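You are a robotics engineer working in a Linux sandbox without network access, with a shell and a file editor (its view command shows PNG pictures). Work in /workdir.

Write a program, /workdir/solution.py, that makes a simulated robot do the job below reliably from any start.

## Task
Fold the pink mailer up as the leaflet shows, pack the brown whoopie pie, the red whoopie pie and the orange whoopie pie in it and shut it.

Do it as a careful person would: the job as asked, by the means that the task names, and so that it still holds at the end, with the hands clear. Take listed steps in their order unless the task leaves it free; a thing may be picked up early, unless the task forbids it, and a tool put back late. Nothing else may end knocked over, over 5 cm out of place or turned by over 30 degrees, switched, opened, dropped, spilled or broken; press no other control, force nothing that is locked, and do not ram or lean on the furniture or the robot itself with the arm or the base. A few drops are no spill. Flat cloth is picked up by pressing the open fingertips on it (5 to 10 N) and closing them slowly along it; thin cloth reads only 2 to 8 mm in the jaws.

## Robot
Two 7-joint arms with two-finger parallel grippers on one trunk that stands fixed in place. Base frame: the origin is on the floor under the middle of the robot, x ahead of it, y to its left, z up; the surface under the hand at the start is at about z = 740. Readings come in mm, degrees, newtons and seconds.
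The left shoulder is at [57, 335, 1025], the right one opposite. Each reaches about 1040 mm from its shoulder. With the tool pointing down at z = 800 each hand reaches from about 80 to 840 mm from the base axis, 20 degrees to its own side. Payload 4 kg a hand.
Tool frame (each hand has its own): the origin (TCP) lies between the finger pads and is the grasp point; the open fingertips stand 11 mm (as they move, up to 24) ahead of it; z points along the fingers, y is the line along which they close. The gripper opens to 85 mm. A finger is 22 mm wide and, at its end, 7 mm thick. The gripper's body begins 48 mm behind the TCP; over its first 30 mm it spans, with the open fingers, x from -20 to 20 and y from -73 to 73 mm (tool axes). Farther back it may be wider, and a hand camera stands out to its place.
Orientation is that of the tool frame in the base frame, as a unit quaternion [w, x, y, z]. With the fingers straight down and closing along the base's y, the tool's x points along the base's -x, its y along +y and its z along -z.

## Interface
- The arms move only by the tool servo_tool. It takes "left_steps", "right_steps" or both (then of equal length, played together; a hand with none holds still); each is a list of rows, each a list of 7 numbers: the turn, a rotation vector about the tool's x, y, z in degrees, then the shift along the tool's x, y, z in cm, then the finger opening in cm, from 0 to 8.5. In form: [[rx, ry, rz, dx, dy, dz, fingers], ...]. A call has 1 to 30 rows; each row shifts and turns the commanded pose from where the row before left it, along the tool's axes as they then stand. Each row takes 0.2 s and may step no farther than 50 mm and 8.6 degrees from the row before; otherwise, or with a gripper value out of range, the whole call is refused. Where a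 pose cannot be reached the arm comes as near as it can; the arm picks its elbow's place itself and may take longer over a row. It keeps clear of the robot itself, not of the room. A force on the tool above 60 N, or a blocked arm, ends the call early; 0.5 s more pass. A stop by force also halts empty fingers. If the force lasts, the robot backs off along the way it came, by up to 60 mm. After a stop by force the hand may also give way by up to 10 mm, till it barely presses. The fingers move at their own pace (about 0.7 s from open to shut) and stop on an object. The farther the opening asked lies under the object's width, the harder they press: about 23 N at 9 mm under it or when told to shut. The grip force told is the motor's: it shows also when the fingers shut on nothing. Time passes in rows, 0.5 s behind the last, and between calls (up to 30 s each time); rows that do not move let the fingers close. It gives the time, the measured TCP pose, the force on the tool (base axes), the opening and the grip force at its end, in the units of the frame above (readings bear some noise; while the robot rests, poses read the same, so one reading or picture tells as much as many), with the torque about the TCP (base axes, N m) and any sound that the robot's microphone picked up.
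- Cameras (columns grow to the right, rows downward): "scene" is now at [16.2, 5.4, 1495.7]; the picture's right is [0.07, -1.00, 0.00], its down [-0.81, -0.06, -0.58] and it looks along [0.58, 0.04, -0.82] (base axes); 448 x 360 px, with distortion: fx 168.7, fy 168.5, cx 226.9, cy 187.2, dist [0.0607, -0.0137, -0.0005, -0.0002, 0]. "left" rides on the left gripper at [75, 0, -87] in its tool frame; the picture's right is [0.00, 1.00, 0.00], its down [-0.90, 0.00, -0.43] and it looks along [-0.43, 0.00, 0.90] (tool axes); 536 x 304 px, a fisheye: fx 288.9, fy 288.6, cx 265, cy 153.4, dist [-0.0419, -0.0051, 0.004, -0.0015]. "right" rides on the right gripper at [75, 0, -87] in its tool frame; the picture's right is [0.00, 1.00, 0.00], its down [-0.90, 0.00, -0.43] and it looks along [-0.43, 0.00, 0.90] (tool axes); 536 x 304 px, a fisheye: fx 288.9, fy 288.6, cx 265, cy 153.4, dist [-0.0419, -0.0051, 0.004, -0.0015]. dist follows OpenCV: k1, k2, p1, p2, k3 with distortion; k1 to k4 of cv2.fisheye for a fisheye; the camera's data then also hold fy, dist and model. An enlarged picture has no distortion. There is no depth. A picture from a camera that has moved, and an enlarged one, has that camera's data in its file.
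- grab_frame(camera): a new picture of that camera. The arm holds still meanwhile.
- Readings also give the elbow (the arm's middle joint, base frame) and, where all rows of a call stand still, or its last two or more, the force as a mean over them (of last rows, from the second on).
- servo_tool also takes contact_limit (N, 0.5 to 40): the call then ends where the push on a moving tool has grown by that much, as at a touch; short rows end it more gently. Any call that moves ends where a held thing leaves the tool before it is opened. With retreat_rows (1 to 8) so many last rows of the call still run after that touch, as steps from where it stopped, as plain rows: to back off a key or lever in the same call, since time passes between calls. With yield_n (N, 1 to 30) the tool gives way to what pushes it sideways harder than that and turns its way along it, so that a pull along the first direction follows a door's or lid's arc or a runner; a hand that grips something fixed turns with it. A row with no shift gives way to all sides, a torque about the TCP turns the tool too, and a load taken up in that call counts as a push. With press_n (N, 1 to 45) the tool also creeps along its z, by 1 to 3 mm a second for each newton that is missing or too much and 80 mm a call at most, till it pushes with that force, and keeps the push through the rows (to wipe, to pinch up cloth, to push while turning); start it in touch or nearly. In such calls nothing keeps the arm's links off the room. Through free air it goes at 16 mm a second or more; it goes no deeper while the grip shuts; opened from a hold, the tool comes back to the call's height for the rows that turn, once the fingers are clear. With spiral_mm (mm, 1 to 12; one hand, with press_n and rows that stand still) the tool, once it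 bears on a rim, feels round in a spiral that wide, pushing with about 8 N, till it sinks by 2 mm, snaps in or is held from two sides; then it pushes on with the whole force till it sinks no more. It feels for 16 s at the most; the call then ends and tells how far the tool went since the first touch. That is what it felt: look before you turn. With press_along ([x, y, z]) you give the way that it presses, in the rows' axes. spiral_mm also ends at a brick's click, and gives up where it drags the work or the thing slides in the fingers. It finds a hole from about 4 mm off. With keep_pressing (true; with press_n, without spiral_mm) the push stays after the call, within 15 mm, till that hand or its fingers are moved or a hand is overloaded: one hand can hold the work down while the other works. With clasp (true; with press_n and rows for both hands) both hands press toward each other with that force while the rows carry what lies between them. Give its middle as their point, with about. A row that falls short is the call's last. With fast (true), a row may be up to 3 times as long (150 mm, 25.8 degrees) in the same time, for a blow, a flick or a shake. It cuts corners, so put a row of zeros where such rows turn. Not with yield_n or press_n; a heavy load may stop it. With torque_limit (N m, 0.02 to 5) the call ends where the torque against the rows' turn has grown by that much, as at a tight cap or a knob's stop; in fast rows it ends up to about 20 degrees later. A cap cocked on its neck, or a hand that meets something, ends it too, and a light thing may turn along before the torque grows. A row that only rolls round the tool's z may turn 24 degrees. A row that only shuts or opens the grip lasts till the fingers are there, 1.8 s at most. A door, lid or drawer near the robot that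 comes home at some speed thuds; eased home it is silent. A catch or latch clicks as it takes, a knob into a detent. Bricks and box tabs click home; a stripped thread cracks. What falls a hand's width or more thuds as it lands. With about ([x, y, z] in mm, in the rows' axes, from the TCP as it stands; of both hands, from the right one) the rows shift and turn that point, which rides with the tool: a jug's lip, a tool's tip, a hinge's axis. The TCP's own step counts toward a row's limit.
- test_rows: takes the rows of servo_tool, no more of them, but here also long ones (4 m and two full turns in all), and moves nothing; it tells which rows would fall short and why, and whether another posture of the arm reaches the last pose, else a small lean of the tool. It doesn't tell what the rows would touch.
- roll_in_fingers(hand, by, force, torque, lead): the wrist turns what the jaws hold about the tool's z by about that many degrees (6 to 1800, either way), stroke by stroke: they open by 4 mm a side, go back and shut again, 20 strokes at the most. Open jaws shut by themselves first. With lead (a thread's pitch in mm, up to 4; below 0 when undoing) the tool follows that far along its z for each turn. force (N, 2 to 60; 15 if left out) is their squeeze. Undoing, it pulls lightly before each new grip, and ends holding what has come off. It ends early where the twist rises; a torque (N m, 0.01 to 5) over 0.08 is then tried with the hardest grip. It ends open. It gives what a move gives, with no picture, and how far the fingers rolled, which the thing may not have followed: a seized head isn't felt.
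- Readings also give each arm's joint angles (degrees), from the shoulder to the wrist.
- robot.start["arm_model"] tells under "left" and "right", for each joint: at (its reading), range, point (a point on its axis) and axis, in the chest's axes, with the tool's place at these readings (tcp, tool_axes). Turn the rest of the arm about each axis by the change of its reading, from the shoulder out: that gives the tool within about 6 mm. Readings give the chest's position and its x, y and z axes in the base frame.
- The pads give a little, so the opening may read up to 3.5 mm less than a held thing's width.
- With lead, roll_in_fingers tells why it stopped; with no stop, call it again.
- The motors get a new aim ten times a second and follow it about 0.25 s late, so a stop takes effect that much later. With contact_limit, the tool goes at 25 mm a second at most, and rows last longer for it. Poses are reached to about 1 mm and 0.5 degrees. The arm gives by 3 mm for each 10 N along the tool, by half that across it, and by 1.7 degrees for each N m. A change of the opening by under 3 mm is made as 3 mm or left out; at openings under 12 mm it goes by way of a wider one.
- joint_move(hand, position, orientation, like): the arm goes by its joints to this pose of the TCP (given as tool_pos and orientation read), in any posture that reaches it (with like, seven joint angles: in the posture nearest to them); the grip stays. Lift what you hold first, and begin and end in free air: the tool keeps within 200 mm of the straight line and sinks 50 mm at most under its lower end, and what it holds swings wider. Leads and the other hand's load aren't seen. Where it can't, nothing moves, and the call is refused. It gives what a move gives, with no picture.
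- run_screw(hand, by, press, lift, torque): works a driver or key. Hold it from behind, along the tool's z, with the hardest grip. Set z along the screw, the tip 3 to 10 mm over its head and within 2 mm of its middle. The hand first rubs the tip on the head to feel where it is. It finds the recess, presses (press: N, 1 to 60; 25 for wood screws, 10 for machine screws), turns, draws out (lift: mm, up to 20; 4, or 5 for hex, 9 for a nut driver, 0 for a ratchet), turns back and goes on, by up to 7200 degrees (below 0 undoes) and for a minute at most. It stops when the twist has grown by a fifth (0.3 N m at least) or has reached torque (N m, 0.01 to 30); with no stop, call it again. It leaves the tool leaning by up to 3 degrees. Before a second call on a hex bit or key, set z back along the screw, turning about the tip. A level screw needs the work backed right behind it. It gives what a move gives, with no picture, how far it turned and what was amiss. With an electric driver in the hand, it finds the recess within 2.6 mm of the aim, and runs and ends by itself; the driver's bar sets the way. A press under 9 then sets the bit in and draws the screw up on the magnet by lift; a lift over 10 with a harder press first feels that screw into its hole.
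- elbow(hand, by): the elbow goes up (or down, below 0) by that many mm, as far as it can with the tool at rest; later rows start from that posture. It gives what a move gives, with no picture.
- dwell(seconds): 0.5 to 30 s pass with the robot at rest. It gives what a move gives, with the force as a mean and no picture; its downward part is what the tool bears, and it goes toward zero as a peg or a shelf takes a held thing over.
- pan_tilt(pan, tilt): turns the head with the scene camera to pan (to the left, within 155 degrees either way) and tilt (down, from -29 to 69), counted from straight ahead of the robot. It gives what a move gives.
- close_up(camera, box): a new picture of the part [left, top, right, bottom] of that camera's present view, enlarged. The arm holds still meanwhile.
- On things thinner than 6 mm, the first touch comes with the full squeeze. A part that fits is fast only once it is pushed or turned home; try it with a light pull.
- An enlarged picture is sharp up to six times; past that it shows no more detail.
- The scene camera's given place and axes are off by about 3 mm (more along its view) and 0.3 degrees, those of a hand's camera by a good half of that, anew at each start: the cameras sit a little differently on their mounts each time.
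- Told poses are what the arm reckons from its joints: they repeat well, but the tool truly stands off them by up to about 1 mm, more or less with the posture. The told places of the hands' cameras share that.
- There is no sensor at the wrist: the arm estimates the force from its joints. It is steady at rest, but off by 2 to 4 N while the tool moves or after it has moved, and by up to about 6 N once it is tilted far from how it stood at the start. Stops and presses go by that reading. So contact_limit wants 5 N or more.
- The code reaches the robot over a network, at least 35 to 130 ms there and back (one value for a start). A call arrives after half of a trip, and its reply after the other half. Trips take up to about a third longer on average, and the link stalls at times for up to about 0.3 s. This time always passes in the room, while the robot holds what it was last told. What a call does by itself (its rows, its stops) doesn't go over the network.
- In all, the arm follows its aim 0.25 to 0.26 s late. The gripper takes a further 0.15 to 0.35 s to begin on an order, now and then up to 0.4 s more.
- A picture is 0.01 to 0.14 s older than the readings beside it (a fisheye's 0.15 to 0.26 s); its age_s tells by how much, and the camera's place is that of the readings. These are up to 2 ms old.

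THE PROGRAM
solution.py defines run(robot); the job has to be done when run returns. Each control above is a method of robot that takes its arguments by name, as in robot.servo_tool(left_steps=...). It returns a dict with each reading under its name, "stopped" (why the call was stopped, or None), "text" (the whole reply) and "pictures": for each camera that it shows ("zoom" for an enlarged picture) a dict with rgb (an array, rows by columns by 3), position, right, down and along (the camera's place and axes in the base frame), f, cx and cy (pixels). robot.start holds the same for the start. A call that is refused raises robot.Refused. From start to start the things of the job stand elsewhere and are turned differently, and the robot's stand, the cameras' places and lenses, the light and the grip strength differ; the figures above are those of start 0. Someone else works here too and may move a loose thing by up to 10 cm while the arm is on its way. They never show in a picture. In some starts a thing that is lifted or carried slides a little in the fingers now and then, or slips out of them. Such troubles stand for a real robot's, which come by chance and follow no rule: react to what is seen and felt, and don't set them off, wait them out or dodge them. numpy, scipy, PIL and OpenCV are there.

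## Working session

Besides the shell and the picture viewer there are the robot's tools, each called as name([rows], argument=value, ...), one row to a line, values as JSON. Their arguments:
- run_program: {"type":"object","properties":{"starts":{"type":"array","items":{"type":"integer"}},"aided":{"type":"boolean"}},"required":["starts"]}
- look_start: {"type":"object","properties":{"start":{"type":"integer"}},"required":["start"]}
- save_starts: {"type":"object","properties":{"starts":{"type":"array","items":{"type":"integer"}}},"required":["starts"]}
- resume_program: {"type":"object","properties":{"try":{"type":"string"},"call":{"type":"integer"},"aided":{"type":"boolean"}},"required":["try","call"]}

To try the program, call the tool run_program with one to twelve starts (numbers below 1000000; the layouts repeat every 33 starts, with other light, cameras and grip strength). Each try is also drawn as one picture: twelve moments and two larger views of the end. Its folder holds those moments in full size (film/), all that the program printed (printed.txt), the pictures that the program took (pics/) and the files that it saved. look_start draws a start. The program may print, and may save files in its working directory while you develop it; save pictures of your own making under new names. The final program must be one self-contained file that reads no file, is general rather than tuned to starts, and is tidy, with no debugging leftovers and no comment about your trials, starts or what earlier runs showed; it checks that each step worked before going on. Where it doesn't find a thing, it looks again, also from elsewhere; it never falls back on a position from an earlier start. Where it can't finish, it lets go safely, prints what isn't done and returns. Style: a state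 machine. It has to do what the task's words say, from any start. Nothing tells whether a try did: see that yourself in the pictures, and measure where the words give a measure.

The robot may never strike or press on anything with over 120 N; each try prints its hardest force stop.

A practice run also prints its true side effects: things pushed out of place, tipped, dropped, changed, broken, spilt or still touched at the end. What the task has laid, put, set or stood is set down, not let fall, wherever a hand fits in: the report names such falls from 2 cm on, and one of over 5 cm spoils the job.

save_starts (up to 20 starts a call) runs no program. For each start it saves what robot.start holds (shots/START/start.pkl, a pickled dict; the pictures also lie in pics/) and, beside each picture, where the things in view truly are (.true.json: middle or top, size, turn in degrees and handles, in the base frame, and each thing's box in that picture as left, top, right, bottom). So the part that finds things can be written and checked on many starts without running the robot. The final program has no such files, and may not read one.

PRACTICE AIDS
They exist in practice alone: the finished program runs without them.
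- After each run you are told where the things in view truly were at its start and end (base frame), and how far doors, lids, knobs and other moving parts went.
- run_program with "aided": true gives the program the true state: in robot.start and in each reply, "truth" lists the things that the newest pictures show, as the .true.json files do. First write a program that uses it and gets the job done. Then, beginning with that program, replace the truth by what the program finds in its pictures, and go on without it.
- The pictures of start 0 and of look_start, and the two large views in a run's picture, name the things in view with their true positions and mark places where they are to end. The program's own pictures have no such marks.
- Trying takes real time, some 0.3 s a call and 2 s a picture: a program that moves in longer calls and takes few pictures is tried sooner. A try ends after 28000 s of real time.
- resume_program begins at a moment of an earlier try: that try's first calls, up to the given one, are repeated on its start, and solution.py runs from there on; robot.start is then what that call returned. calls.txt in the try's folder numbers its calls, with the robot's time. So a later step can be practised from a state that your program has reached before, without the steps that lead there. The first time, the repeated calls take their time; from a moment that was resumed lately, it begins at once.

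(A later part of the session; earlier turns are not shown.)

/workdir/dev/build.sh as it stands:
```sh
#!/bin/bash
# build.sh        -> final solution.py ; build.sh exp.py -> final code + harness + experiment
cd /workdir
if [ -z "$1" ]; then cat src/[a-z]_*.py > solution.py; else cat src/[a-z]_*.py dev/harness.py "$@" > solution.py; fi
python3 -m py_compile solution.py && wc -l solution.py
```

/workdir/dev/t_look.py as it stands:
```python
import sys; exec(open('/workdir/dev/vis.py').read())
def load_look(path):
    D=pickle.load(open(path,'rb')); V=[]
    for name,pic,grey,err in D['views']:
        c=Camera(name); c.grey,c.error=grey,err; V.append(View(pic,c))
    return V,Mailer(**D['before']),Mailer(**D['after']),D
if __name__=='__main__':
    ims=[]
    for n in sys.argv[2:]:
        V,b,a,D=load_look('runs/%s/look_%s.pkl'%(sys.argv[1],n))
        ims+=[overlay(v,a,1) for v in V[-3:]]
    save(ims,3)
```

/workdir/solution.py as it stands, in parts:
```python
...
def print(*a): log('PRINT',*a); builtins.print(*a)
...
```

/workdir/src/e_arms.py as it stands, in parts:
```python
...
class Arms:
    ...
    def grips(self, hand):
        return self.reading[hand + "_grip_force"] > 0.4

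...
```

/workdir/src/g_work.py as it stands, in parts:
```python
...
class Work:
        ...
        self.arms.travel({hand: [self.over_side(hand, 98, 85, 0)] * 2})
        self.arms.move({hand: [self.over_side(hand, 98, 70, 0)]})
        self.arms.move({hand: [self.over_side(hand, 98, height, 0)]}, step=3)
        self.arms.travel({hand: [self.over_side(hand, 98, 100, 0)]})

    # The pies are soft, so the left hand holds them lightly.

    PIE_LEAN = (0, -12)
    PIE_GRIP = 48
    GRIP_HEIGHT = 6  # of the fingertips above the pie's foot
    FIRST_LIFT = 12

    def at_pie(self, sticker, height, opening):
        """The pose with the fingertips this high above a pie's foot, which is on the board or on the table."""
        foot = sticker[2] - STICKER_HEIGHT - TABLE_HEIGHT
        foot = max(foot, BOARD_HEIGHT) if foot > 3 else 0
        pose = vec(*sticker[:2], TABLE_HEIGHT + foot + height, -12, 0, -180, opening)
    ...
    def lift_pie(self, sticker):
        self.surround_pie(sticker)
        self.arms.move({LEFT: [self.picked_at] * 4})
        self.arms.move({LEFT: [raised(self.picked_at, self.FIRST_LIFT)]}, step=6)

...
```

resume_program(try="088_start130", call=310)

```text
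start 130: the program ran to its end; ended at 754 s after 193 calls; force stops 0; side effects: none; picture: runs/093_start130/film.png
truly, at the start (base frame, mm): pink mailer middle [577.0, -107.0, 742.0], turned 109.0 degrees; brown whoopie pie middle [638.0, 242.0, 766.0], turned 178.0 degrees; pink mailer inside top [573.0, -108.0, 743.0], turned 109.0 degrees; red whoopie pie middle [556.0, 225.0, 766.0], turned -168.0 degrees; orange whoopie pie middle [473.0, 208.0, 766.0], turned -154.0 degrees; serving board middle [556.0, 225.0, 745.0], turned -168.0 degrees; pink mailer right inner wall middle [512.0, 79.0, 742.0], turned to -0.0 degrees (shut 90.0, open 0.0); pink mailer lid middle [426.0, -159.0, 742.0], turned to -0.0 degrees (shut 90.0, open 0.0); berry cream round middle [670.0, 378.0, 750.0], turned 90.0 degrees; pink mailer right wall top middle [523.0, 49.0, 742.0], turned to -0.0 degrees (shut 90.0, open 0.0); pink mailer back wall middle [500.0, -133.0, 742.0], turned to -0.1 degrees (shut 90.0, open 0.0); pink mailer tuck flap middle [355.0, -184.0, 742.0], turned to 0.0 degrees (shut 90.0, open 0.0); pink mailer left lid wing middle [463.0, -266.0, 742.0], turned to 0.0 degrees (shut 90.0, open 0.0); pink mailer right lid wing middle [389.0, -52.0, 742.0], turned to -0.0 degrees (shut 90.0, open 0.0); pink mailer right outer wall middle [533.0, 19.0, 742.0], turned to -0.0 degrees (shut 90.0, open 0.0); pink mailer left back ear middle [542.0, -248.0, 742.0], turned to 0.0 degrees (shut 90.0, open 0.0)
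truly, at the end (base frame, mm): pink mailer middle [507.0, -175.0, 741.0], turned -90.0 degrees; brown whoopie pie middle [637.0, 238.0, 766.0], turned 175.0 degrees; pink mailer inside top [511.0, -175.0, 743.0], turned -90.0 degrees; red whoopie pie middle [554.0, 221.0, 766.0], turned -169.0 degrees; orange whoopie pie middle [473.0, 205.0, 766.0], turned -153.0 degrees; serving board middle [556.0, 225.0, 745.0], turned -168.0 degrees; pink mailer left lid wing middle [579.0, -62.0, 846.0], turned to 1.1 degrees (shut 90.0, open 0.0); pink mailer left wall top middle [508.0, -74.0, 800.0], turned to 86.3 degrees (shut 90.0, open 0.0); berry cream round middle [670.0, 378.0, 750.0], turned 90.0 degrees; pink mailer left outer wall middle [508.0, -71.0, 771.0], turned to 89.5 degrees (shut 90.0, open 0.0); pink mailer left inner wall middle [508.0, -78.0, 772.0], turned to 92.9 degrees (shut 90.0, open 0.0); pink mailer right wall top middle [507.0, -275.0, 799.0], turned to 92.8 degrees (shut 90.0, open 0.0); pink mailer left back ear middle [537.0, -75.0, 769.0], turned to 89.4 degrees (shut 90.0, open 0.0); pink mailer right lid wing middle [578.0, -288.0, 846.0], turned to 1.2 degrees (shut 90.0, open 0.0); pink mailer right outer wall middle [507.0, -278.0, 771.0], turned to 89.5 degrees (shut 90.0, open 0.0); pink mailer right inner wall middle [507.0, -271.0, 771.0], turned to 86.5 degrees (shut 90.0, open 0.0)
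truly, parts that move: pink mailer right inner wall turns from 90 (shut) to 0 (open) degrees: -0 at the start, -0 to 108.9 on the way, 86.5 at the end; pink mailer lid turns from 90 (shut) to 0 (open) degrees: -0 at the start, -43.4 to 10.3 on the way, -21.4 at the end; pink mailer right wall top turns from 90 (shut) to 0 (open) degrees: -0 at the start, -0 to 99.3 on the way, 92.8 at the end; pink mailer back wall turns from 90 (shut) to 0 (open) degrees: -0.1 at the start, -0.6 to 159.2 on the way, 89.2 at the end; pink mailer tuck flap turns from 90 (shut) to 0 (open) degrees: 0 at the start, 0 to 1.3 on the way, 0.9 at the end; pink mailer left lid wing turns from 90 (shut) to 0 (open) degrees: 0 at the start, 0 to 1.3 on the way, 1.1 at the end; pink mailer right lid wing turns from 90 (shut) to 0 (open) degrees: -0 at the start, -0 to 1.5 on the way, 1.2 at the end; pink mailer right outer wall turns from 90 (shut) to 0 (open) degrees: -0 at the start, -0 to 90.4 on the way, 89.5 at the end
```

```bash
cd /workdir; cat runs/093_start130/log.txt | cut -c1-400
```

```text
310 t543 == pack the brown pie
[]
   320 t552 home_in_on_pie ['brown'] [638.  241.3 782.4] 
brown 48.8/2.1 48.8/1.8 | 47.9/3.1 47.9/2.3 | 49.1/0.9 49.1/1.8 | 48.8/2.3 48.8/1.8 | 47.9/2.2 47.9/2.8 | 47.9/2.0 47.9/2.2 | 47.9/2.2 47.9/2.3 | 47.6/2.0 47.6/1.9
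377 t617 == pack the red pie
[0.0, 0.1, 0.1, 0.0, 0.0, 0.1, 0.0, 0.0]
   383 t622 home_in_on_pie ['red'] [556.4 224.9 782.8] 
red 48.8/0.7 48.8/1.7 | 48.5/1.8 48.5/2.0 | 47.3/2.7 47.3/2.4 | 48.8/1.1 48.8/1.6 | 47.9/2.1 47.9/2.6 | 48.5/1.1 48.5/1.8 | 47.9/1.9 47.9/1.6 | 48.5/1.7 48.5/1.9
440 t685 == pack the orange pie
[0.0, 0.1, 0.1, 0.0, 0.0, 0.1, 0.0, 0.0, 0.1, 0.1, 0.1, 0.0, 0.0, 0.1, 0.0, 0.0]
   446 t690 home_in_on_pie ['orange'] [473.6 206.7 782.6] 
orange 47.6/3.8 47.6/3.0 | 49.1/2.0 49.1/2.0 | 48.8/2.8 48.8/2.8 | 47.3/3.7 47.3/2.9 | 48.8/1.9 48.8/2.4 | 48.8/1.7 48.8/1.4 | 48.8/2.3 48.8/2.4 | 47.3/3.6 47.3/3.5
```

```bash
cd /workdir; sed -i 's/PIE_GRIP = 48$/PIE_GRIP = 47.5/; s/\[self.picked_at\] \* 4})/[self.picked_at] * 2})/' src/g_work.py; sed -i 's/_grip_force"\] > 0.4/_grip_force"] > 0.35/' src/e_arms.py; for r in runs/080* runs/083* runs/088*; do echo -n "${r##*start}:"; sed -n '/== press the lid/,$p' $r/log.txt | grep -o "lid [0-9]* " | tr -d 'lid\n'; done; echo; python3 dev/t_look.py 088_start131 472 491; echo 'def run(robot): pass' > solution.py
```

```text
100: 89 101: 91 102: 90 103: 89 104: 90 105: 88 106: 90 107: 89 108: 91 109: 90 110: 88 111: 92 112: 90 113: 89 114: 91 115: 89 116: 91 117: 91 118: 83  83  91 119: 90 134: 90 138: 88 120: 89 121: 91 122: 89 123: 89 124: 91 125: 89 126: 88 127: 90 128: 90 129: 89 130: 91 131: 82  82  91 
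```

View /workdir/view/a.png

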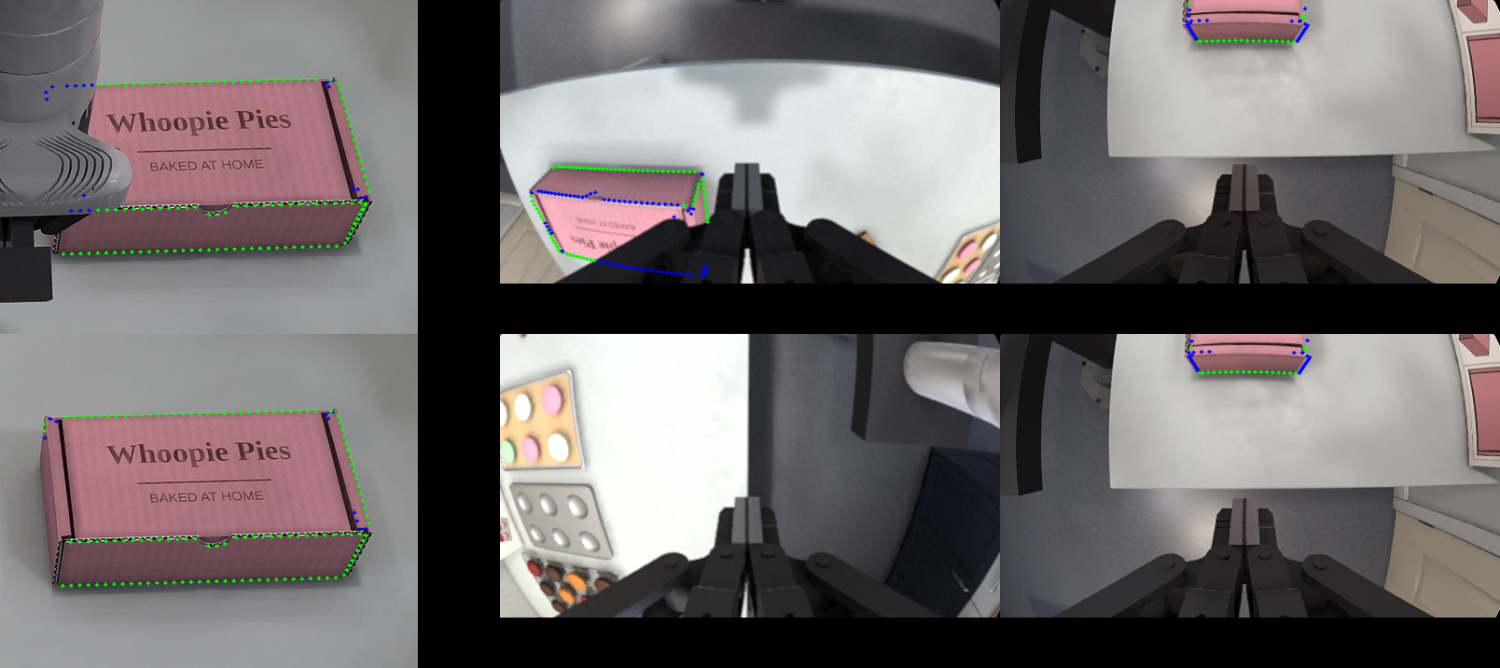

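resume_program(try="088_start131", call=472)

```text
start 131: the program ran to its end; ended at 827 s after 0 calls; force stops 0; side effects: none; picture: runs/094_start131/film.png
truly, at the start (base frame, mm): pink mailer middle [422.0, -79.0, 742.0], turned -88.0 degrees; brown whoopie pie middle [748.0, 186.0, 767.0], turned -156.0 degrees; pink mailer inside top [426.0, -79.0, 743.0], turned -88.0 degrees; red whoopie pie middle [682.0, 135.0, 768.0], turned -142.0 degrees; orange whoopie pie middle [615.0, 84.0, 769.0], turned -128.0 degrees; pink mailer right back ear middle [505.0, -199.0, 742.0], turned to -0.0 degrees (shut 90.0, open 0.0); pink mailer right outer wall middle [426.0, -212.0, 742.0], turned to 0.0 degrees (shut 90.0, open 0.0); pink mailer right wall top middle [427.0, -244.0, 742.0], turned to 0.0 degrees (shut 90.0, open 0.0); pink mailer right lid wing middle [585.0, -188.0, 742.0], turned to 0.0 degrees (shut 90.0, open 0.0); pink mailer right inner wall middle [427.0, -275.0, 742.0], turned to 0.0 degrees (shut 90.0, open 0.0); pink mailer back wall middle [503.0, -77.0, 742.0], turned to -0.0 degrees (shut 90.0, open 0.0); pink mailer left inner wall middle [417.0, 117.0, 742.0], turned to -0.0 degrees (shut 90.0, open 0.0); pink mailer right front ear middle [346.0, -204.0, 741.0], turned to 0.0 degrees (shut 90.0, open 0.0); pink mailer lid middle [582.0, -75.0, 742.0], turned to -0.0 degrees (shut 90.0, open 0.0); pink mailer left wall top middle [418.0, 86.0, 742.0], turned to -0.0 degrees (shut 90.0, open 0.0); pink mailer left outer wall middle [419.0, 53.0, 742.0], turned to -0.0 degrees (shut 90.0, open 0.0)
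truly, at the end (base frame, mm): pink mailer middle [507.0, -220.0, 741.0], turned -91.0 degrees; brown whoopie pie middle [530.0, -161.0, 759.0], turned -149.0 degrees; pink mailer inside top [511.0, -221.0, 743.0], turned -91.0 degrees; red whoopie pie middle [527.0, -278.0, 759.0], turned -148.0 degrees; orange whoopie pie middle [502.0, -219.0, 759.0], turned -127.0 degrees; pink mailer left wall top middle [509.0, -120.0, 800.0], turned to 84.0 degrees (shut 90.0, open 0.0); pink mailer left front ear middle [480.0, -120.0, 769.0], turned to 89.4 degrees (shut 90.0, open 0.0); pink mailer right wall top middle [505.0, -321.0, 799.0], turned to 93.6 degrees (shut 90.0, open 0.0); pink mailer left outer wall middle [509.0, -117.0, 771.0], turned to 89.5 degrees (shut 90.0, open 0.0); pink mailer left lid wing middle [511.0, -130.0, 777.0], turned to 94.2 degrees (shut 90.0, open 0.0); pink mailer left inner wall middle [509.0, -124.0, 772.0], turned to 95.2 degrees (shut 90.0, open 0.0); pink mailer right outer wall middle [505.0, -324.0, 771.0], turned to 89.5 degrees (shut 90.0, open 0.0); pink mailer right lid wing middle [507.0, -311.0, 776.0], turned to 93.1 degrees (shut 90.0, open 0.0); pink mailer right inner wall middle [506.0, -317.0, 771.0], turned to 85.7 degrees (shut 90.0, open 0.0); pink mailer right back ear middle [534.0, -321.0, 769.0], turned to 89.4 degrees (shut 90.0, open 0.0); pink mailer right front ear middle [476.0, -320.0, 769.0], turned to 89.4 degrees (shut 90.0, open 0.0)
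truly, parts that move: pink mailer right back ear turns from 90 (shut) to 0 (open) degrees: -0 at the start, -72.5 to 143.8 on the way, 89.4 at the end; pink mailer right outer wall turns from 90 (shut) to 0 (open) degrees: 0 at the start, 0 to 90.4 on the way, 89.5 at the end; pink mailer right wall top turns from 90 (shut) to 0 (open) degrees: 0 at the start, 0 to 99.4 on the way, 93.6 at the end; pink mailer right lid wing turns from 90 (shut) to 0 (open) degrees: 0 at the start, 0 to 157.1 on the way, 93.1 at the end; pink mailer right inner wall turns from 90 (shut) to 0 (open) degrees: 0 at the start, 0 to 109.5 on the way, 85.7 at the end; pink mailer back wall turns from 90 (shut) to 0 (open) degrees: -0 at the start, -0.1 to 159.2 on the way, 90.7 at the end; pink mailer left inner wall turns from 90 (shut) to 0 (open) degrees: -0 at the start, -0 to 100.1 on the way, 95.2 at the end; pink mailer right front ear turns from 90 (shut) to 0 (open) degrees: 0 at the start, -67.4 to 149 on the way, 89.4 at the end
```

```bash
cd /workdir; dev/build.sh; awk 'length>120{print FILENAME": "FNR": "length}' solution.py; python3 -m pyflakes solution.py 2>&1 | head; python3 - <<'E'
import ast,re
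s=open('/workdir/solution.py').read(); t=ast.parse(s)
names=[]
for n in ast.walk(t):
    if isinstance(n,(ast.FunctionDef,ast.ClassDef)): names.append(n.name)
    if isinstance(n,ast.Assign):
        for x in ast.walk(n):
            if isinstance(x,ast.Name) and isinstance(x.ctx,ast.Store): names.append(x.id)
            if isinstance(x,ast.Attribute) and isinstance(x.ctx,ast.Store): names.append(x.attr)
print('used once:',[n for n in set(names) if len(re.findall(r'\b'+n+r'\b',s))<2])
for f in ast.walk(t):
    if isinstance(f,ast.FunctionDef):
        loads={x.id for x in ast.walk(f) if isinstance(x,ast.Name) and isinstance(x.ctx,ast.Load)}
        st={x.id for x in ast.walk(f) if isinstance(x,ast.Name) and isinstance(x.ctx,ast.Store)}|{a.arg for a in f.args.args}
        if st-loads-{'_','self'}: print(f.name,st-loads)
E
grep -n "open(\|print(\|import " solution.py; cat src/d_table.py
```

```text
1869 solution.py
python3.13: No module named pyflakes
used once: ['run']
9:from collections import Counter, namedtuple
10:from contextlib import suppress
12:import cv2
13:import numpy as np
14:from scipy.optimize import linear_sum_assignment
15:from scipy.spatial.transform import Rotation
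1861:            print(f"Could not {name}: {trouble}")
1865:                print("Not done: " + "; ".join(names[index:]))
1869:    print("The mailer is folded up, packed and shut.")


# ---------------------------------------------------------------------------------------------------
# The table, and where the mailer can go on it
# ---------------------------------------------------------------------------------------------------

BENCH_X, BENCH_Y = 505, -170  # where both hands reach all round the box
BALANCE = vec(0, 52, 0)  # the flat blank's centre of mass
SNATCH = 80  # the length of a quick pull


def table_edge(view, height, inward, offsets, stations):
    """The line along which the bright table top ends, as its inward normal and its offset, or None."""
    best = (0.04, None)
    for angle in np.arange(-8, 8.1, 0.5):
        normal = turn_z(angle) @ inward
        line = offsets[:, None, None] * normal + stations[:, None] * np.cross(EZ, normal) + height * EZ
        pixels = np.array([view.project(line + depth * normal) for depth in (-3, 4, 20)])
        outside, rim, top = np.log(view.sample(view.green, pixels) + 1e-3)
        drop = np.minimum(np.minimum(rim, top) - outside, 0.5) - np.minimum(2 * np.abs(rim - top), 0.5)
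        bare = (top > -0.6) & (view.sample(view.pinkness, pixels[1:]).max(0) < 0.4) & view.shows(pixels[0])
        scores = np.where(bare, np.maximum(drop, 0), 0).mean(1)
        if scores.max() > best[0]:
            best = (scores.max(), (normal, offsets[scores.argmax()]))
    return best[1]


class Table:
    """The table seen from above: its near edges and how far each spot lies from what stands on it."""

    CORNER = vec(200, -600)
    CELLS = (220, 260)
    CELL = 4.0

    def __init__(self, view, mailer):
        self.front = table_edge(view, mailer.z, EX, np.arange(260, 620, 1.5), np.arange(-400, 150, 10))
        if self.front is None:
            raise Trouble("the table's front edge is not to be seen")
        self.right = table_edge(view, mailer.z, EY, np.arange(-580, -200, 2), -self.front[1] - np.arange(20, 440, 8))
        cells = np.stack(np.meshgrid(*map(np.arange, self.CELLS)), -1)
        spots = np.dstack([self.CORNER + self.CELL * cells, np.full(cells.shape[:2], mailer.z)])
        pixels = view.project(spots)
        colour = np.log(cv2.GaussianBlur(view.sample(view.rgb, pixels), (0, 0), 0.8) + 0.05)
        contrast = cv2.morphologyEx(colour, cv2.MORPH_GRADIENT, np.ones((3, 3))).max(-1)
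        card = np.isfinite(mailer.first_hit(view.eye, spots.reshape(-1, 3))).reshape(contrast.shape)
        ignored = (cv2.dilate(card.astype(np.uint8), np.ones((7, 7))) > 0) | (self.margin(spots) < 20)
        taken = ((contrast > 0.14) & view.shows(pixels) & ~ignored).astype(np.uint8)
        _, labels, stats, _ = cv2.connectedComponentsWithStats(taken)
        taken &= stats[labels, cv2.CC_STAT_AREA] > 60
        taken = cv2.morphologyEx(taken, cv2.MORPH_CLOSE, cv2.getStructuringElement(cv2.MORPH_ELLIPSE, (15, 15)))
        outside, inside = (cv2.distanceTransform(mask, cv2.DIST_L2, 5) for mask in (1 - taken, taken))
        self.distances = (np.minimum(outside, 100) - inside + 1) * self.CELL

    def margin(self, points):
        """How far points lie inside the table's edges."""
        return np.min([points @ normal - offset for normal, offset in filter(None, (self.front, self.right))], 0)

    def room(self, points):
        """How far points lie from the nearest thing on the table; below zero within it."""
        cells = (points[..., :2] - self.CORNER) / self.CELL
        return View.sample(self.distances, np.clip(cells, 0, vec(*self.CELLS) - 1))

    def crowding(self, mailer, xs, ys):
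        """How deep things reach into a rectangle of the mailer's frame."""
        spots = np.stack(np.meshgrid(np.linspace(*xs, 24), np.linspace(*ys, 24), 0), -1).reshape(-1, 3)
        return max(0.0, -float(self.room(mailer.world(spots)).min()))

    def square_place(self, mailer, inset, y):
        """The mailer with its front to the table's edge and its middle inset mm from it."""
        normal, offset = self.front
        x = (offset + inset - y * normal[1]) / normal[0]
        return mailer.moved(x, y, np.degrees(np.arctan2(normal[1], normal[0])) - 90)

    def bench_inset(self):
        """How far from the edge the box stands once its front wall is up."""
        return max(85, BENCH_X - self.front[1])

    def folding_place(self, mailer):
        """Where the blank lies with its front wall over the edge and the hands have most room round it."""
        def cost(y):
            first, later = (self.square_place(mailer, inset, y) for inset in (52, self.bench_inset()))
            return (self.crowding(first, (-160, 160), (0, 280)) + self.crowding(first, (-245, 245), (-100, 120))
                    + self.crowding(later, (-225, 225), (-140, 140)) + self.crowding(later, (-160, 160), (0, 200))
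                    + self.crowding(later, (-268, 268), (-65, 65))
                    + max(0, -self.margin(first.world((130, 0, 0)))) + 0.1 * abs(y - BENCH_Y))

        return self.square_place(mailer, 52, min(np.arange(-330, -100, 5), key=cost))

    def escape(self, mailer):
        """Where to pull the flat blank to get it out from under what may rest on its rim, or None."""
        def room(place):
            return self.room(place.world(PATTERN.point[~PATTERN.creased])).min()

        def worth(way):
            near, far = (mailer.shifted(*distance * way) for distance in (30, SNATCH))
            return 2 * room(near) + room(far) - max(0, 90 - self.margin(far.world(BALANCE)))

        if room(mailer) > 18:
            return None
        return mailer.shifted(*SNATCH * max((vec(cos(a), sin(a)) for a in range(0, 360, 10)), key=worth))

    def route(self, start, goal):
        """Places of the flat blank that slide it to a spot with room, turn it there and slide it to the goal."""
        first, last = (vec(*mailer.world(BALANCE)[:2], mailer.yaw) for mailer in (start, goal))
        rim = (PATTERN.point[~PATTERN.creased][::4] - BALANCE)[:, :2] @ (1, 1j)
        spots = np.stack(np.meshgrid(np.arange(-40, 241, 20), np.arange(-200, 201, 20)), -1).reshape(-1, 2)
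        spots = np.vstack([first[:2], last[:2] + spots])
        turn = wrap(goal.yaw - start.yaw)
        corners = np.array([(first, (*spot, first[2]), (*spot, first[2] + angle), (*last[:2], first[2] + angle))
                            for spot in spots for angle in (turn, turn - 360 * np.sign(turn))])
        lengths = np.linalg.norm(np.diff(corners, axis=1) * (1, 1, 3), axis=2)
        places = np.linspace(corners[:, :-1], corners[:, 1:], 24, axis=2)
        points = (places[..., :2] @ (1, 1j))[..., None] + np.exp(1j * np.radians(places[..., 2:])) * rim
        squeeze = np.maximum(0, 25 - self.room(np.stack([points.real, points.imag], -1))).max(-1)
        margin = self.margin(places * (1, 1, 0))
        risk = squeeze ** 2 + np.maximum(0, 85 - margin) ** 2 + np.maximum(0, 180 - margin)
        best = ((40 + risk).mean(2) * lengths).sum(1).argmin()
        legs = zip(corners[best], corners[best, 1:], lengths[best])
        way = np.vstack([first] + [np.linspace(a, b, int(length / 6) + 2)[1:] for a, b, length in legs if length])
        return [start.moved(*(vec(x, y, 0) - turn_z(yaw) @ BALANCE)[:2], yaw) for x, y, yaw in way]
```

run_program(starts=[140,141,142,143,144,145,146,147,148,149,156,160])

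```text
start 140: the program ran to its end; ended at 840 s after 460 calls; force stops 0; side effects: none; picture: runs/095_start140/film.png
truly, at the start (base frame, mm): pink mailer middle [595.0, -217.0, 741.0], turned -58.0 degrees; brown whoopie pie middle [543.0, 159.0, 766.0], turned -11.0 degrees; pink mailer inside top [598.0, -215.0, 743.0], turned -58.0 degrees; red whoopie pie middle [627.0, 164.0, 766.0], turned 3.0 degrees; orange whoopie pie middle [710.0, 169.0, 766.0], turned 17.0 degrees; pink mailer right front ear middle [593.0, -363.0, 741.0], turned to -0.0 degrees (shut 90.0, open 0.0); pink mailer front wall middle [527.0, -260.0, 741.0], turned to 0.0 degrees (shut 90.0, open 0.0); pink mailer right outer wall middle [665.0, -330.0, 741.0], turned to -0.0 degrees (shut 90.0, open 0.0); pink mailer right wall top middle [683.0, -357.0, 741.0], turned to -0.0 degrees (shut 90.0, open 0.0); serving board middle [627.0, 164.0, 745.0], turned 3.0 degrees; pink mailer right inner wall middle [699.0, -384.0, 741.0], turned to -0.0 degrees (shut 90.0, open 0.0); pink mailer right back ear middle [727.0, -279.0, 741.0], turned to 0.0 degrees (shut 90.0, open 0.0); pink mailer back wall middle [663.0, -174.0, 741.0], turned to -0.0 degrees (shut 90.0, open 0.0); pink mailer left front ear middle [463.0, -156.0, 741.0], turned to -0.0 degrees (shut 90.0, open 0.0); pink mailer left outer wall middle [524.0, -105.0, 741.0], turned to -0.0 degrees (shut 90.0, open 0.0); pink mailer left wall top middle [507.0, -78.0, 741.0], turned to -0.0 degrees (shut 90.0, open 0.0)
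truly, at the end (base frame, mm): pink mailer middle [508.0, -176.0, 741.0], turned -93.0 degrees; pink mailer inside top [512.0, -177.0, 743.0], turned -93.0 degrees; pink mailer right wall top middle [503.0, -277.0, 800.0], turned to 89.9 degrees (shut 90.0, open 0.0); pink mailer right outer wall middle [503.0, -280.0, 771.0], turned to 89.5 degrees (shut 90.0, open 0.0); pink mailer right lid wing middle [505.0, -267.0, 776.0], turned to 94.6 degrees (shut 90.0, open 0.0); pink mailer right inner wall middle [503.0, -273.0, 771.0], turned to 89.4 degrees (shut 90.0, open 0.0); pink mailer lid middle [509.0, -177.0, 797.0], turned to 91.5 degrees (shut 90.0, open 0.0); pink mailer front wall middle [456.0, -174.0, 770.0], turned to 89.6 degrees (shut 90.0, open 0.0); pink mailer tuck flap middle [459.0, -174.0, 770.0], turned to 88.1 degrees (shut 90.0, open 0.0); pink mailer back wall middle [559.0, -179.0, 771.0], turned to 90.8 degrees (shut 90.0, open 0.0); pink mailer left wall top middle [513.0, -76.0, 800.0], turned to 85.4 degrees (shut 90.0, open 0.0); pink mailer left lid wing middle [514.0, -86.0, 776.0], turned to 93.4 degrees (shut 90.0, open 0.0); pink mailer left front ear middle [484.0, -75.0, 769.0], turned to 89.4 degrees (shut 90.0, open 0.0)
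truly, parts that move: pink mailer right front ear turns from 90 (shut) to 0 (open) degrees: -0 at the start, -63.1 to 148.2 on the way, 89.4 at the end; pink mailer front wall turns from 90 (shut) to 0 (open) degrees: 0 at the start, -2.5 to 156.2 on the way, 89.6 at the end; pink mailer right outer wall turns from 90 (shut) to 0 (open) degrees: -0 at the start, -0 to 90.4 on the way, 89.5 at the end; pink mailer right wall top turns from 90 (shut) to 0 (open) degrees: -0 at the start, -0 to 99.2 on the way, 89.9 at the end; pink mailer right inner wall turns from 90 (shut) to 0 (open) degrees: -0 at the start, -0 to 109.2 on the way, 89.4 at the end; pink mailer right back ear turns from 90 (shut) to 0 (open) degrees: 0 at the start, -73.4 to 146.3 on the way, 89.4 at the end; pink mailer back wall turns from 90 (shut) to 0 (open) degrees: -0 at the start, -0.2 to 159.5 on the way, 90.8 at the end; pink mailer left front ear turns from 90 (shut) to 0 (open) degrees: -0 at the start, -63.1 to 148.3 on the way, 89.4 at the end
The mailer is folded up, packed and shut.

start 141: the program ran to its end; ended at 776 s after 444 calls; force stops 0; side effects: none; picture: runs/095_start141/film.png
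truly, at the start (base frame, mm): pink mailer middle [566.0, -262.0, 742.0], turned -91.0 degrees; brown whoopie pie middle [705.0, 147.0, 766.0], turned 134.0 degrees; pink mailer inside top [570.0, -262.0, 743.0], turned -91.0 degrees; red whoopie pie middle [634.0, 192.0, 766.0], turned 148.0 degrees; orange whoopie pie middle [563.0, 237.0, 766.0], turned 162.0 degrees; pink mailer front wall middle [485.0, -260.0, 742.0], turned to -0.0 degrees (shut 90.0, open 0.0); pink mailer left front ear middle [489.0, -138.0, 742.0], turned to -0.0 degrees (shut 90.0, open 0.0); pink mailer left outer wall middle [568.0, -129.0, 742.0], turned to -0.0 degrees (shut 90.0, open 0.0); pink mailer left wall top middle [569.0, -97.0, 742.0], turned to -0.0 degrees (shut 90.0, open 0.0); pink mailer back wall middle [646.0, -263.0, 742.0], turned to -0.0 degrees (shut 90.0, open 0.0); pink mailer right front ear middle [484.0, -383.0, 742.0], turned to -0.0 degrees (shut 90.0, open 0.0); pink mailer left back ear middle [647.0, -141.0, 742.0], turned to 0.0 degrees (shut 90.0, open 0.0); pink mailer left inner wall middle [569.0, -65.0, 742.0], turned to -0.0 degrees (shut 90.0, open 0.0); pink mailer right outer wall middle [563.0, -394.0, 742.0], turned to -0.0 degrees (shut 90.0, open 0.0); pink mailer right wall top middle [563.0, -426.0, 742.0], turned to -0.0 degrees (shut 90.0, open 0.0); pink mailer right back ear middle [643.0, -385.0, 742.0], turned to -0.0 degrees (shut 90.0, open 0.0)
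truly, at the end (base frame, mm): pink mailer middle [503.0, -177.0, 741.0], turned -93.0 degrees; pink mailer inside top [507.0, -177.0, 743.0], turned -93.0 degrees; pink mailer right wall top middle [497.0, -277.0, 799.0], turned to 91.7 degrees (shut 90.0, open 0.0); pink mailer right outer wall middle [497.0, -281.0, 771.0], turned to 89.5 degrees (shut 90.0, open 0.0); pink mailer right lid wing middle [499.0, -268.0, 776.0], turned to 92.4 degrees (shut 90.0, open 0.0); pink mailer right inner wall middle [498.0, -274.0, 771.0], turned to 87.6 degrees (shut 90.0, open 0.0); pink mailer lid middle [504.0, -177.0, 798.0], turned to 91.3 degrees (shut 90.0, open 0.0); pink mailer front wall middle [452.0, -174.0, 770.0], turned to 89.6 degrees (shut 90.0, open 0.0); pink mailer tuck flap middle [455.0, -175.0, 770.0], turned to 88.2 degrees (shut 90.0, open 0.0); pink mailer back wall middle [554.0, -180.0, 771.0], turned to 90.9 degrees (shut 90.0, open 0.0); pink mailer left wall top middle [509.0, -77.0, 800.0], turned to 86.5 degrees (shut 90.0, open 0.0); pink mailer left lid wing middle [510.0, -87.0, 777.0], turned to 93.1 degrees (shut 90.0, open 0.0); pink mailer left front ear middle [480.0, -76.0, 769.0], turned to 89.4 degrees (shut 90.0, open 0.0)
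truly, parts that move: pink mailer front wall turns from 90 (shut) to 0 (open) degrees: -0 at the start, -2.4 to 157.9 on the way, 89.6 at the end; pink mailer left front ear turns from 90 (shut) to 0 (open) degrees: -0 at the start, -68.5 to 148 on the way, 89.4 at the end; pink mailer left outer wall turns from 90 (shut) to 0 (open) degrees: -0 at the start, -0 to 90.4 on the way, 89.5 at the end; pink mailer left wall top turns from 90 (shut) to 0 (open) degrees: -0 at the start, -0 to 98.3 on the way, 86.5 at the end; pink mailer back wall turns from 90 (shut) to 0 (open) degrees: -0 at the start, -0.3 to 159.3 on the way, 90.9 at the end; pink mailer right front ear turns from 90 (shut) to 0 (open) degrees: -0 at the start, -68.5 to 149.3 on the way, 89.4 at the end; pink mailer left back ear turns from 90 (shut) to 0 (open) degrees: 0 at the start, -72.6 to 146.5 on the way, 89.4 at the end; pink mailer left inner wall turns from 90 (shut) to 0 (open) degrees: -0 at the start, -0 to 109.5 on the way, 92.8 at the end
The mailer is folded up, packed and shut.

start 142: the program ran to its end; ended at 1047 s after 605 calls; force stops 0; side effects: none; picture: runs/095_start142/film.png
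truly, at the start (base frame, mm): pink mailer middle [545.0, -296.0, 742.0], turned 141.0 degrees; brown whoopie pie middle [482.0, 45.0, 766.0], turned 5.0 degrees; pink mailer inside top [543.0, -299.0, 743.0], turned 141.0 degrees; red whoopie pie middle [561.0, 73.0, 766.0], turned 19.0 degrees; orange whoopie pie middle [641.0, 100.0, 766.0], turned 33.0 degrees; serving board middle [561.0, 73.0, 745.0], turned 19.0 degrees; pink mailer right front ear middle [499.0, -158.0, 742.0], turned to -0.0 degrees (shut 90.0, open 0.0); pink mailer right back ear middle [400.0, -282.0, 742.0], turned to -0.0 degrees (shut 90.0, open 0.0); pink mailer right outer wall middle [442.0, -214.0, 742.0], turned to -0.0 degrees (shut 90.0, open 0.0); pink mailer back wall middle [495.0, -359.0, 742.0], turned to -0.0 degrees (shut 90.0, open 0.0); pink mailer right inner wall middle [392.0, -174.0, 742.0], turned to -0.0 degrees (shut 90.0, open 0.0); pink mailer right wall top middle [416.0, -194.0, 742.0], turned to -0.0 degrees (shut 90.0, open 0.0); pink mailer right lid wing middle [357.0, -351.0, 742.0], turned to -0.0 degrees (shut 90.0, open 0.0); pink mailer lid middle [446.0, -421.0, 742.0], turned to -0.0 degrees (shut 90.0, open 0.0); pink mailer front wall middle [595.0, -233.0, 742.0], turned to -0.0 degrees (shut 90.0, open 0.0); pink mailer left back ear middle [592.0, -434.0, 742.0], turned to 0.0 degrees (shut 90.0, open 0.0)
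truly, at the end (base frame, mm): pink mailer middle [504.0, -236.0, 741.0], turned -95.0 degrees; pink mailer inside top [508.0, -236.0, 743.0], turned -95.0 degrees; pink mailer right wall top middle [494.0, -336.0, 799.0], turned to 93.5 degrees (shut 90.0, open 0.0); pink mailer right outer wall middle [494.0, -339.0, 771.0], turned to 89.5 degrees (shut 90.0, open 0.0); pink mailer right lid wing middle [497.0, -326.0, 776.0], turned to 93.9 degrees (shut 90.0, open 0.0); pink mailer right inner wall middle [495.0, -332.0, 771.0], turned to 85.8 degrees (shut 90.0, open 0.0); pink mailer lid middle [504.0, -236.0, 797.0], turned to 91.5 degrees (shut 90.0, open 0.0); pink mailer front wall middle [452.0, -231.0, 770.0], turned to 89.5 degrees (shut 90.0, open 0.0); pink mailer tuck flap middle [455.0, -232.0, 770.0], turned to 88.0 degrees (shut 90.0, open 0.0); pink mailer back wall middle [554.0, -241.0, 771.0], turned to 90.9 degrees (shut 90.0, open 0.0); pink mailer left wall top middle [513.0, -136.0, 800.0], turned to 86.7 degrees (shut 90.0, open 0.0); pink mailer left lid wing middle [513.0, -146.0, 776.0], turned to 93.5 degrees (shut 90.0, open 0.0); pink mailer left front ear middle [484.0, -134.0, 769.0], turned to 89.4 degrees (shut 90.0, open 0.0); pink mailer left inner wall middle [512.0, -140.0, 772.0], turned to 92.6 degrees (shut 90.0, open 0.0); pink mailer left outer wall middle [513.0, -133.0, 771.0], turned to 89.5 degrees (shut 90.0, open 0.0); vanilla cream round middle [671.0, 412.0, 750.0], turned 90.0 degrees
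truly, parts that move: pink mailer right front ear turns from 90 (shut) to 0 (open) degrees: -0 at the start, -68.3 to 149.8 on the way, 89.4 at the end; pink mailer right back ear turns from 90 (shut) to 0 (open) degrees: -0 at the start, -72.6 to 146.4 on the way, 89.5 at the end; pink mailer right outer wall turns from 90 (shut) to 0 (open) degrees: -0 at the start, -0 to 90.4 on the way, 89.5 at the end; pink mailer back wall turns from 90 (shut) to 0 (open) degrees: -0 at the start, -0.3 to 159.2 on the way, 90.9 at the end; pink mailer right inner wall turns from 90 (shut) to 0 (open) degrees: -0 at the start, -0 to 109.3 on the way, 85.8 at the end; pink mailer right wall top turns from 90 (shut) to 0 (open) degrees: -0 at the start, -0 to 99.4 on the way, 93.5 at the end; pink mailer right lid wing turns from 90 (shut) to 0 (open) degrees: -0 at the start, -0 to 158.1 on the way, 93.9 at the end; pink mailer lid turns from 90 (shut) to 0 (open) degrees: -0 at the start, -47.6 to 91.5 on the way, 91.5 at the end
Could not pack the red pie: the pie is not in the fingers
Could not pack the red pie: the red pie does not stay in the fingers
Could not pack the red pie: the red pie does not stay in the fingers
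The mailer is folded up, packed and shut.

start 143: the program ran to its end; ended at 816 s after 483 calls; force stops 0; side effects: none; picture: runs/095_start143/film.png
truly, at the start (base frame, mm): pink mailer middle [519.0, -106.0, 742.0], turned -113.0 degrees; brown whoopie pie middle [571.0, 154.0, 769.0], turned 18.0 degrees; pink mailer inside top [522.0, -107.0, 743.0], turned -113.0 degrees; red whoopie pie middle [642.0, 198.0, 768.0], turned 32.0 degrees; orange whoopie pie middle [713.0, 243.0, 767.0], turned 46.0 degrees; pink mailer right outer wall middle [467.0, -228.0, 742.0], turned to -0.0 degrees (shut 90.0, open 0.0); pink mailer right back ear middle [544.0, -249.0, 742.0], turned to -0.0 degrees (shut 90.0, open 0.0); pink mailer back wall middle [593.0, -137.0, 742.0], turned to -0.1 degrees (shut 90.0, open 0.0); pink mailer right wall top middle [454.0, -258.0, 742.0], turned to -0.0 degrees (shut 90.0, open 0.0); pink mailer right front ear middle [398.0, -188.0, 741.0], turned to -0.0 degrees (shut 90.0, open 0.0); pink mailer front wall middle [445.0, -75.0, 741.0], turned to 0.0 degrees (shut 90.0, open 0.0); pink mailer right inner wall middle [442.0, -287.0, 742.0], turned to -0.0 degrees (shut 90.0, open 0.0); pink mailer right lid wing middle [622.0, -272.0, 742.0], turned to -0.0 degrees (shut 90.0, open 0.0); pink mailer lid middle [665.0, -168.0, 742.0], turned to -0.0 degrees (shut 90.0, open 0.0); serving board middle [642.0, 198.0, 747.0], turned 32.0 degrees; berry cream round middle [670.0, 428.0, 750.0], turned 90.0 degrees
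truly, at the end (base frame, mm): pink mailer middle [509.0, -171.0, 741.0], turned -94.0 degrees; pink mailer inside top [513.0, -172.0, 743.0], turned -94.0 degrees; pink mailer right wall top middle [501.0, -271.0, 799.0], turned to 91.3 degrees (shut 90.0, open 0.0); pink mailer right outer wall middle [501.0, -275.0, 771.0], turned to 89.5 degrees (shut 90.0, open 0.0); pink mailer right lid wing middle [503.0, -262.0, 777.0], turned to 93.5 degrees (shut 90.0, open 0.0); pink mailer right inner wall middle [501.0, -267.0, 771.0], turned to 88.0 degrees (shut 90.0, open 0.0); pink mailer lid middle [509.0, -171.0, 798.0], turned to 91.3 degrees (shut 90.0, open 0.0); pink mailer front wall middle [457.0, -167.0, 770.0], turned to 89.7 degrees (shut 90.0, open 0.0); pink mailer tuck flap middle [460.0, -168.0, 770.0], turned to 88.2 degrees (shut 90.0, open 0.0); pink mailer back wall middle [560.0, -175.0, 771.0], turned to 90.7 degrees (shut 90.0, open 0.0); berry cream round middle [670.0, 428.0, 750.0], turned 90.0 degrees; vanilla cream round middle [671.0, 512.0, 750.0], turned 90.0 degrees; pink mailer left wall top middle [516.0, -71.0, 800.0], turned to 84.7 degrees (shut 90.0, open 0.0)
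truly, parts that move: pink mailer right outer wall turns from 90 (shut) to 0 (open) degrees: -0 at the start, -0 to 90.4 on the way, 89.5 at the end; pink mailer right back ear turns from 90 (shut) to 0 (open) degrees: -0 at the start, -73.1 to 147.3 on the way, 89.4 at the end; pink mailer back wall turns from 90 (shut) to 0 (open) degrees: -0.1 at the start, -0.3 to 159.4 on the way, 90.7 at the end; pink mailer right wall top turns from 90 (shut) to 0 (open) degrees: -0 at the start, -0 to 99.4 on the way, 91.3 at the end; pink mailer right front ear turns from 90 (shut) to 0 (open) degrees: -0 at the start, -69.8 to 148.6 on the way, 89.4 at the end; pink mailer front wall turns from 90 (shut) to 0 (open) degrees: 0 at the start, -2.4 to 158.3 on the way, 89.7 at the end; pink mailer right inner wall turns from 90 (shut) to 0 (open) degrees: -0 at the start, -0 to 109.3 on the way, 88 at the end; pink mailer right lid wing turns from 90 (shut) to 0 (open) degrees: -0 at the start, -0 to 157.7 on the way, 93.5 at the end
The mailer is folded up, packed and shut.

start 144: the program ran to its end; ended at 831 s after 463 calls; force stops 0; side effects: none; picture: runs/095_start144/film.png
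truly, at the start (base frame, mm): pink mailer middle [478.0, -151.0, 742.0], turned -124.0 degrees; brown whoopie pie middle [553.0, 142.0, 766.0], turned 12.0 degrees; pink mailer inside top [482.0, -153.0, 743.0], turned -124.0 degrees; red whoopie pie middle [628.0, 178.0, 766.0], turned 26.0 degrees; orange whoopie pie middle [704.0, 214.0, 766.0], turned 40.0 degrees; pink mailer back wall middle [545.0, -196.0, 742.0], turned to -0.0 degrees (shut 90.0, open 0.0); pink mailer left back ear middle [612.0, -93.0, 742.0], turned to 0.0 degrees (shut 90.0, open 0.0); pink mailer left outer wall middle [552.0, -41.0, 742.0], turned to 0.0 degrees (shut 90.0, open 0.0); pink mailer front wall middle [412.0, -106.0, 742.0], turned to -0.0 degrees (shut 90.0, open 0.0); pink mailer lid middle [611.0, -240.0, 742.0], turned to -0.0 degrees (shut 90.0, open 0.0); pink mailer right back ear middle [476.0, -296.0, 742.0], turned to -0.0 degrees (shut 90.0, open 0.0); pink mailer left wall top middle [570.0, -14.0, 742.0], turned to -0.0 degrees (shut 90.0, open 0.0); pink mailer left lid wing middle [674.0, -146.0, 742.0], turned to -0.0 degrees (shut 90.0, open 0.0); pink mailer left front ear middle [481.0, -5.0, 742.0], turned to -0.0 degrees (shut 90.0, open 0.0); pink mailer right outer wall middle [404.0, -260.0, 742.0], turned to -0.0 degrees (shut 90.0, open 0.0); pink mailer left inner wall middle [588.0, 12.0, 742.0], turned to -0.0 degrees (shut 90.0, open 0.0)
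truly, at the end (base frame, mm): pink mailer middle [511.0, -171.0, 741.0], turned -94.0 degrees; pink mailer inside top [515.0, -171.0, 743.0], turned -94.0 degrees; pink mailer right wall top middle [504.0, -271.0, 799.0], turned to 94.6 degrees (shut 90.0, open 0.0); pink mailer right front ear middle [475.0, -269.0, 769.0], turned to 89.4 degrees (shut 90.0, open 0.0); pink mailer right outer wall middle [504.0, -274.0, 771.0], turned to 89.5 degrees (shut 90.0, open 0.0); pink mailer right lid wing middle [505.0, -262.0, 776.0], turned to 91.9 degrees (shut 90.0, open 0.0); pink mailer right inner wall middle [504.0, -267.0, 771.0], turned to 84.7 degrees (shut 90.0, open 0.0); pink mailer lid middle [511.0, -171.0, 798.0], turned to 91.3 degrees (shut 90.0, open 0.0); pink mailer front wall middle [459.0, -167.0, 770.0], turned to 89.5 degrees (shut 90.0, open 0.0); pink mailer tuck flap middle [462.0, -167.0, 770.0], turned to 88.2 degrees (shut 90.0, open 0.0); pink mailer back wall middle [562.0, -174.0, 771.0], turned to 91.0 degrees (shut 90.0, open 0.0); berry cream round middle [671.0, 428.0, 750.0], turned 90.0 degrees; vanilla cream round middle [672.0, 512.0, 750.0], turned 90.0 degrees; pink mailer left wall top middle [518.0, -71.0, 800.0], turned to 85.2 degrees (shut 90.0, open 0.0)
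truly, parts that move: pink mailer back wall turns from 90 (shut) to 0 (open) degrees: -0 at the start, -0.4 to 159.4 on the way, 91 at the end; pink mailer left back ear turns from 90 (shut) to 0 (open) degrees: 0 at the start, -73 to 146.3 on the way, 89.4 at the end; pink mailer left outer wall turns from 90 (shut) to 0 (open) degrees: 0 at the start, 0 to 90.4 on the way, 89.5 at the end; pink mailer front wall turns from 90 (shut) to 0 (open) degrees: -0 at the start, -2.4 to 157.8 on the way, 89.5 at the end; pink mailer lid turns from 90 (shut) to 0 (open) degrees: -0 at the start, -47.8 to 91.3 on the way, 91.3 at the end; pink mailer right back ear turns from 90 (shut) to 0 (open) degrees: -0 at the start, -73 to 147.2 on the way, 89.5 at the end; pink mailer left wall top turns from 90 (shut) to 0 (open) degrees: -0 at the start, -0 to 98.4 on the way, 85.2 at the end; pink mailer left lid wing turns from 90 (shut) to 0 (open) degrees: -0 at the start, -0 to 159.7 on the way, 94.8 at the end
The mailer is folded up, packed and shut.

start 145: the program ran to its end; ended at 779 s after 444 calls; force stops 0; side effects: none; picture: runs/095_start145/film.png
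truly, at the start (base frame, mm): pink mailer middle [645.0, -242.0, 741.0], turned -81.0 degrees; brown whoopie pie middle [899.0, 135.0, 766.0], turned 149.0 degrees; pink mailer inside top [649.0, -241.0, 743.0], turned -81.0 degrees; red whoopie pie middle [819.0, 160.0, 766.0], turned 163.0 degrees; orange whoopie pie middle [739.0, 185.0, 766.0], turned 177.0 degrees; pink mailer left front ear middle [547.0, -134.0, 741.0], turned to -0.0 degrees (shut 90.0, open 0.0); pink mailer front wall middle [566.0, -255.0, 741.0], turned to 0.0 degrees (shut 90.0, open 0.0); pink mailer left outer wall middle [624.0, -111.0, 741.0], turned to -0.0 degrees (shut 90.0, open 0.0); pink mailer left wall top middle [618.0, -79.0, 741.0], turned to -0.0 degrees (shut 90.0, open 0.0); pink mailer left inner wall middle [613.0, -48.0, 741.0], turned to -0.0 degrees (shut 90.0, open 0.0); pink mailer right front ear middle [587.0, -375.0, 741.0], turned to -0.0 degrees (shut 90.0, open 0.0); pink mailer left back ear middle [703.0, -108.0, 741.0], turned to 0.0 degrees (shut 90.0, open 0.0); pink mailer back wall middle [725.0, -229.0, 741.0], turned to -0.0 degrees (shut 90.0, open 0.0); pink mailer right outer wall middle [667.0, -372.0, 741.0], turned to -0.0 degrees (shut 90.0, open 0.0); pink mailer right wall top middle [672.0, -404.0, 741.0], turned to -0.0 degrees (shut 90.0, open 0.0); pink mailer right back ear middle [743.0, -350.0, 741.0], turned to 0.0 degrees (shut 90.0, open 0.0)
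truly, at the end (base frame, mm): pink mailer middle [542.0, -176.0, 741.0], turned -91.0 degrees; pink mailer inside top [546.0, -176.0, 743.0], turned -91.0 degrees; pink mailer right wall top middle [541.0, -276.0, 799.0], turned to 93.2 degrees (shut 90.0, open 0.0); pink mailer right outer wall middle [541.0, -279.0, 771.0], turned to 89.5 degrees (shut 90.0, open 0.0); pink mailer right lid wing middle [542.0, -266.0, 776.0], turned to 94.5 degrees (shut 90.0, open 0.0); pink mailer right inner wall middle [541.0, -272.0, 771.0], turned to 86.0 degrees (shut 90.0, open 0.0); pink mailer front wall middle [491.0, -175.0, 770.0], turned to 89.5 degrees (shut 90.0, open 0.0); pink mailer tuck flap middle [494.0, -175.0, 770.0], turned to 88.0 degrees (shut 90.0, open 0.0); pink mailer lid middle [543.0, -176.0, 797.0], turned to 91.5 degrees (shut 90.0, open 0.0); pink mailer back wall middle [593.0, -176.0, 771.0], turned to 90.9 degrees (shut 90.0, open 0.0)
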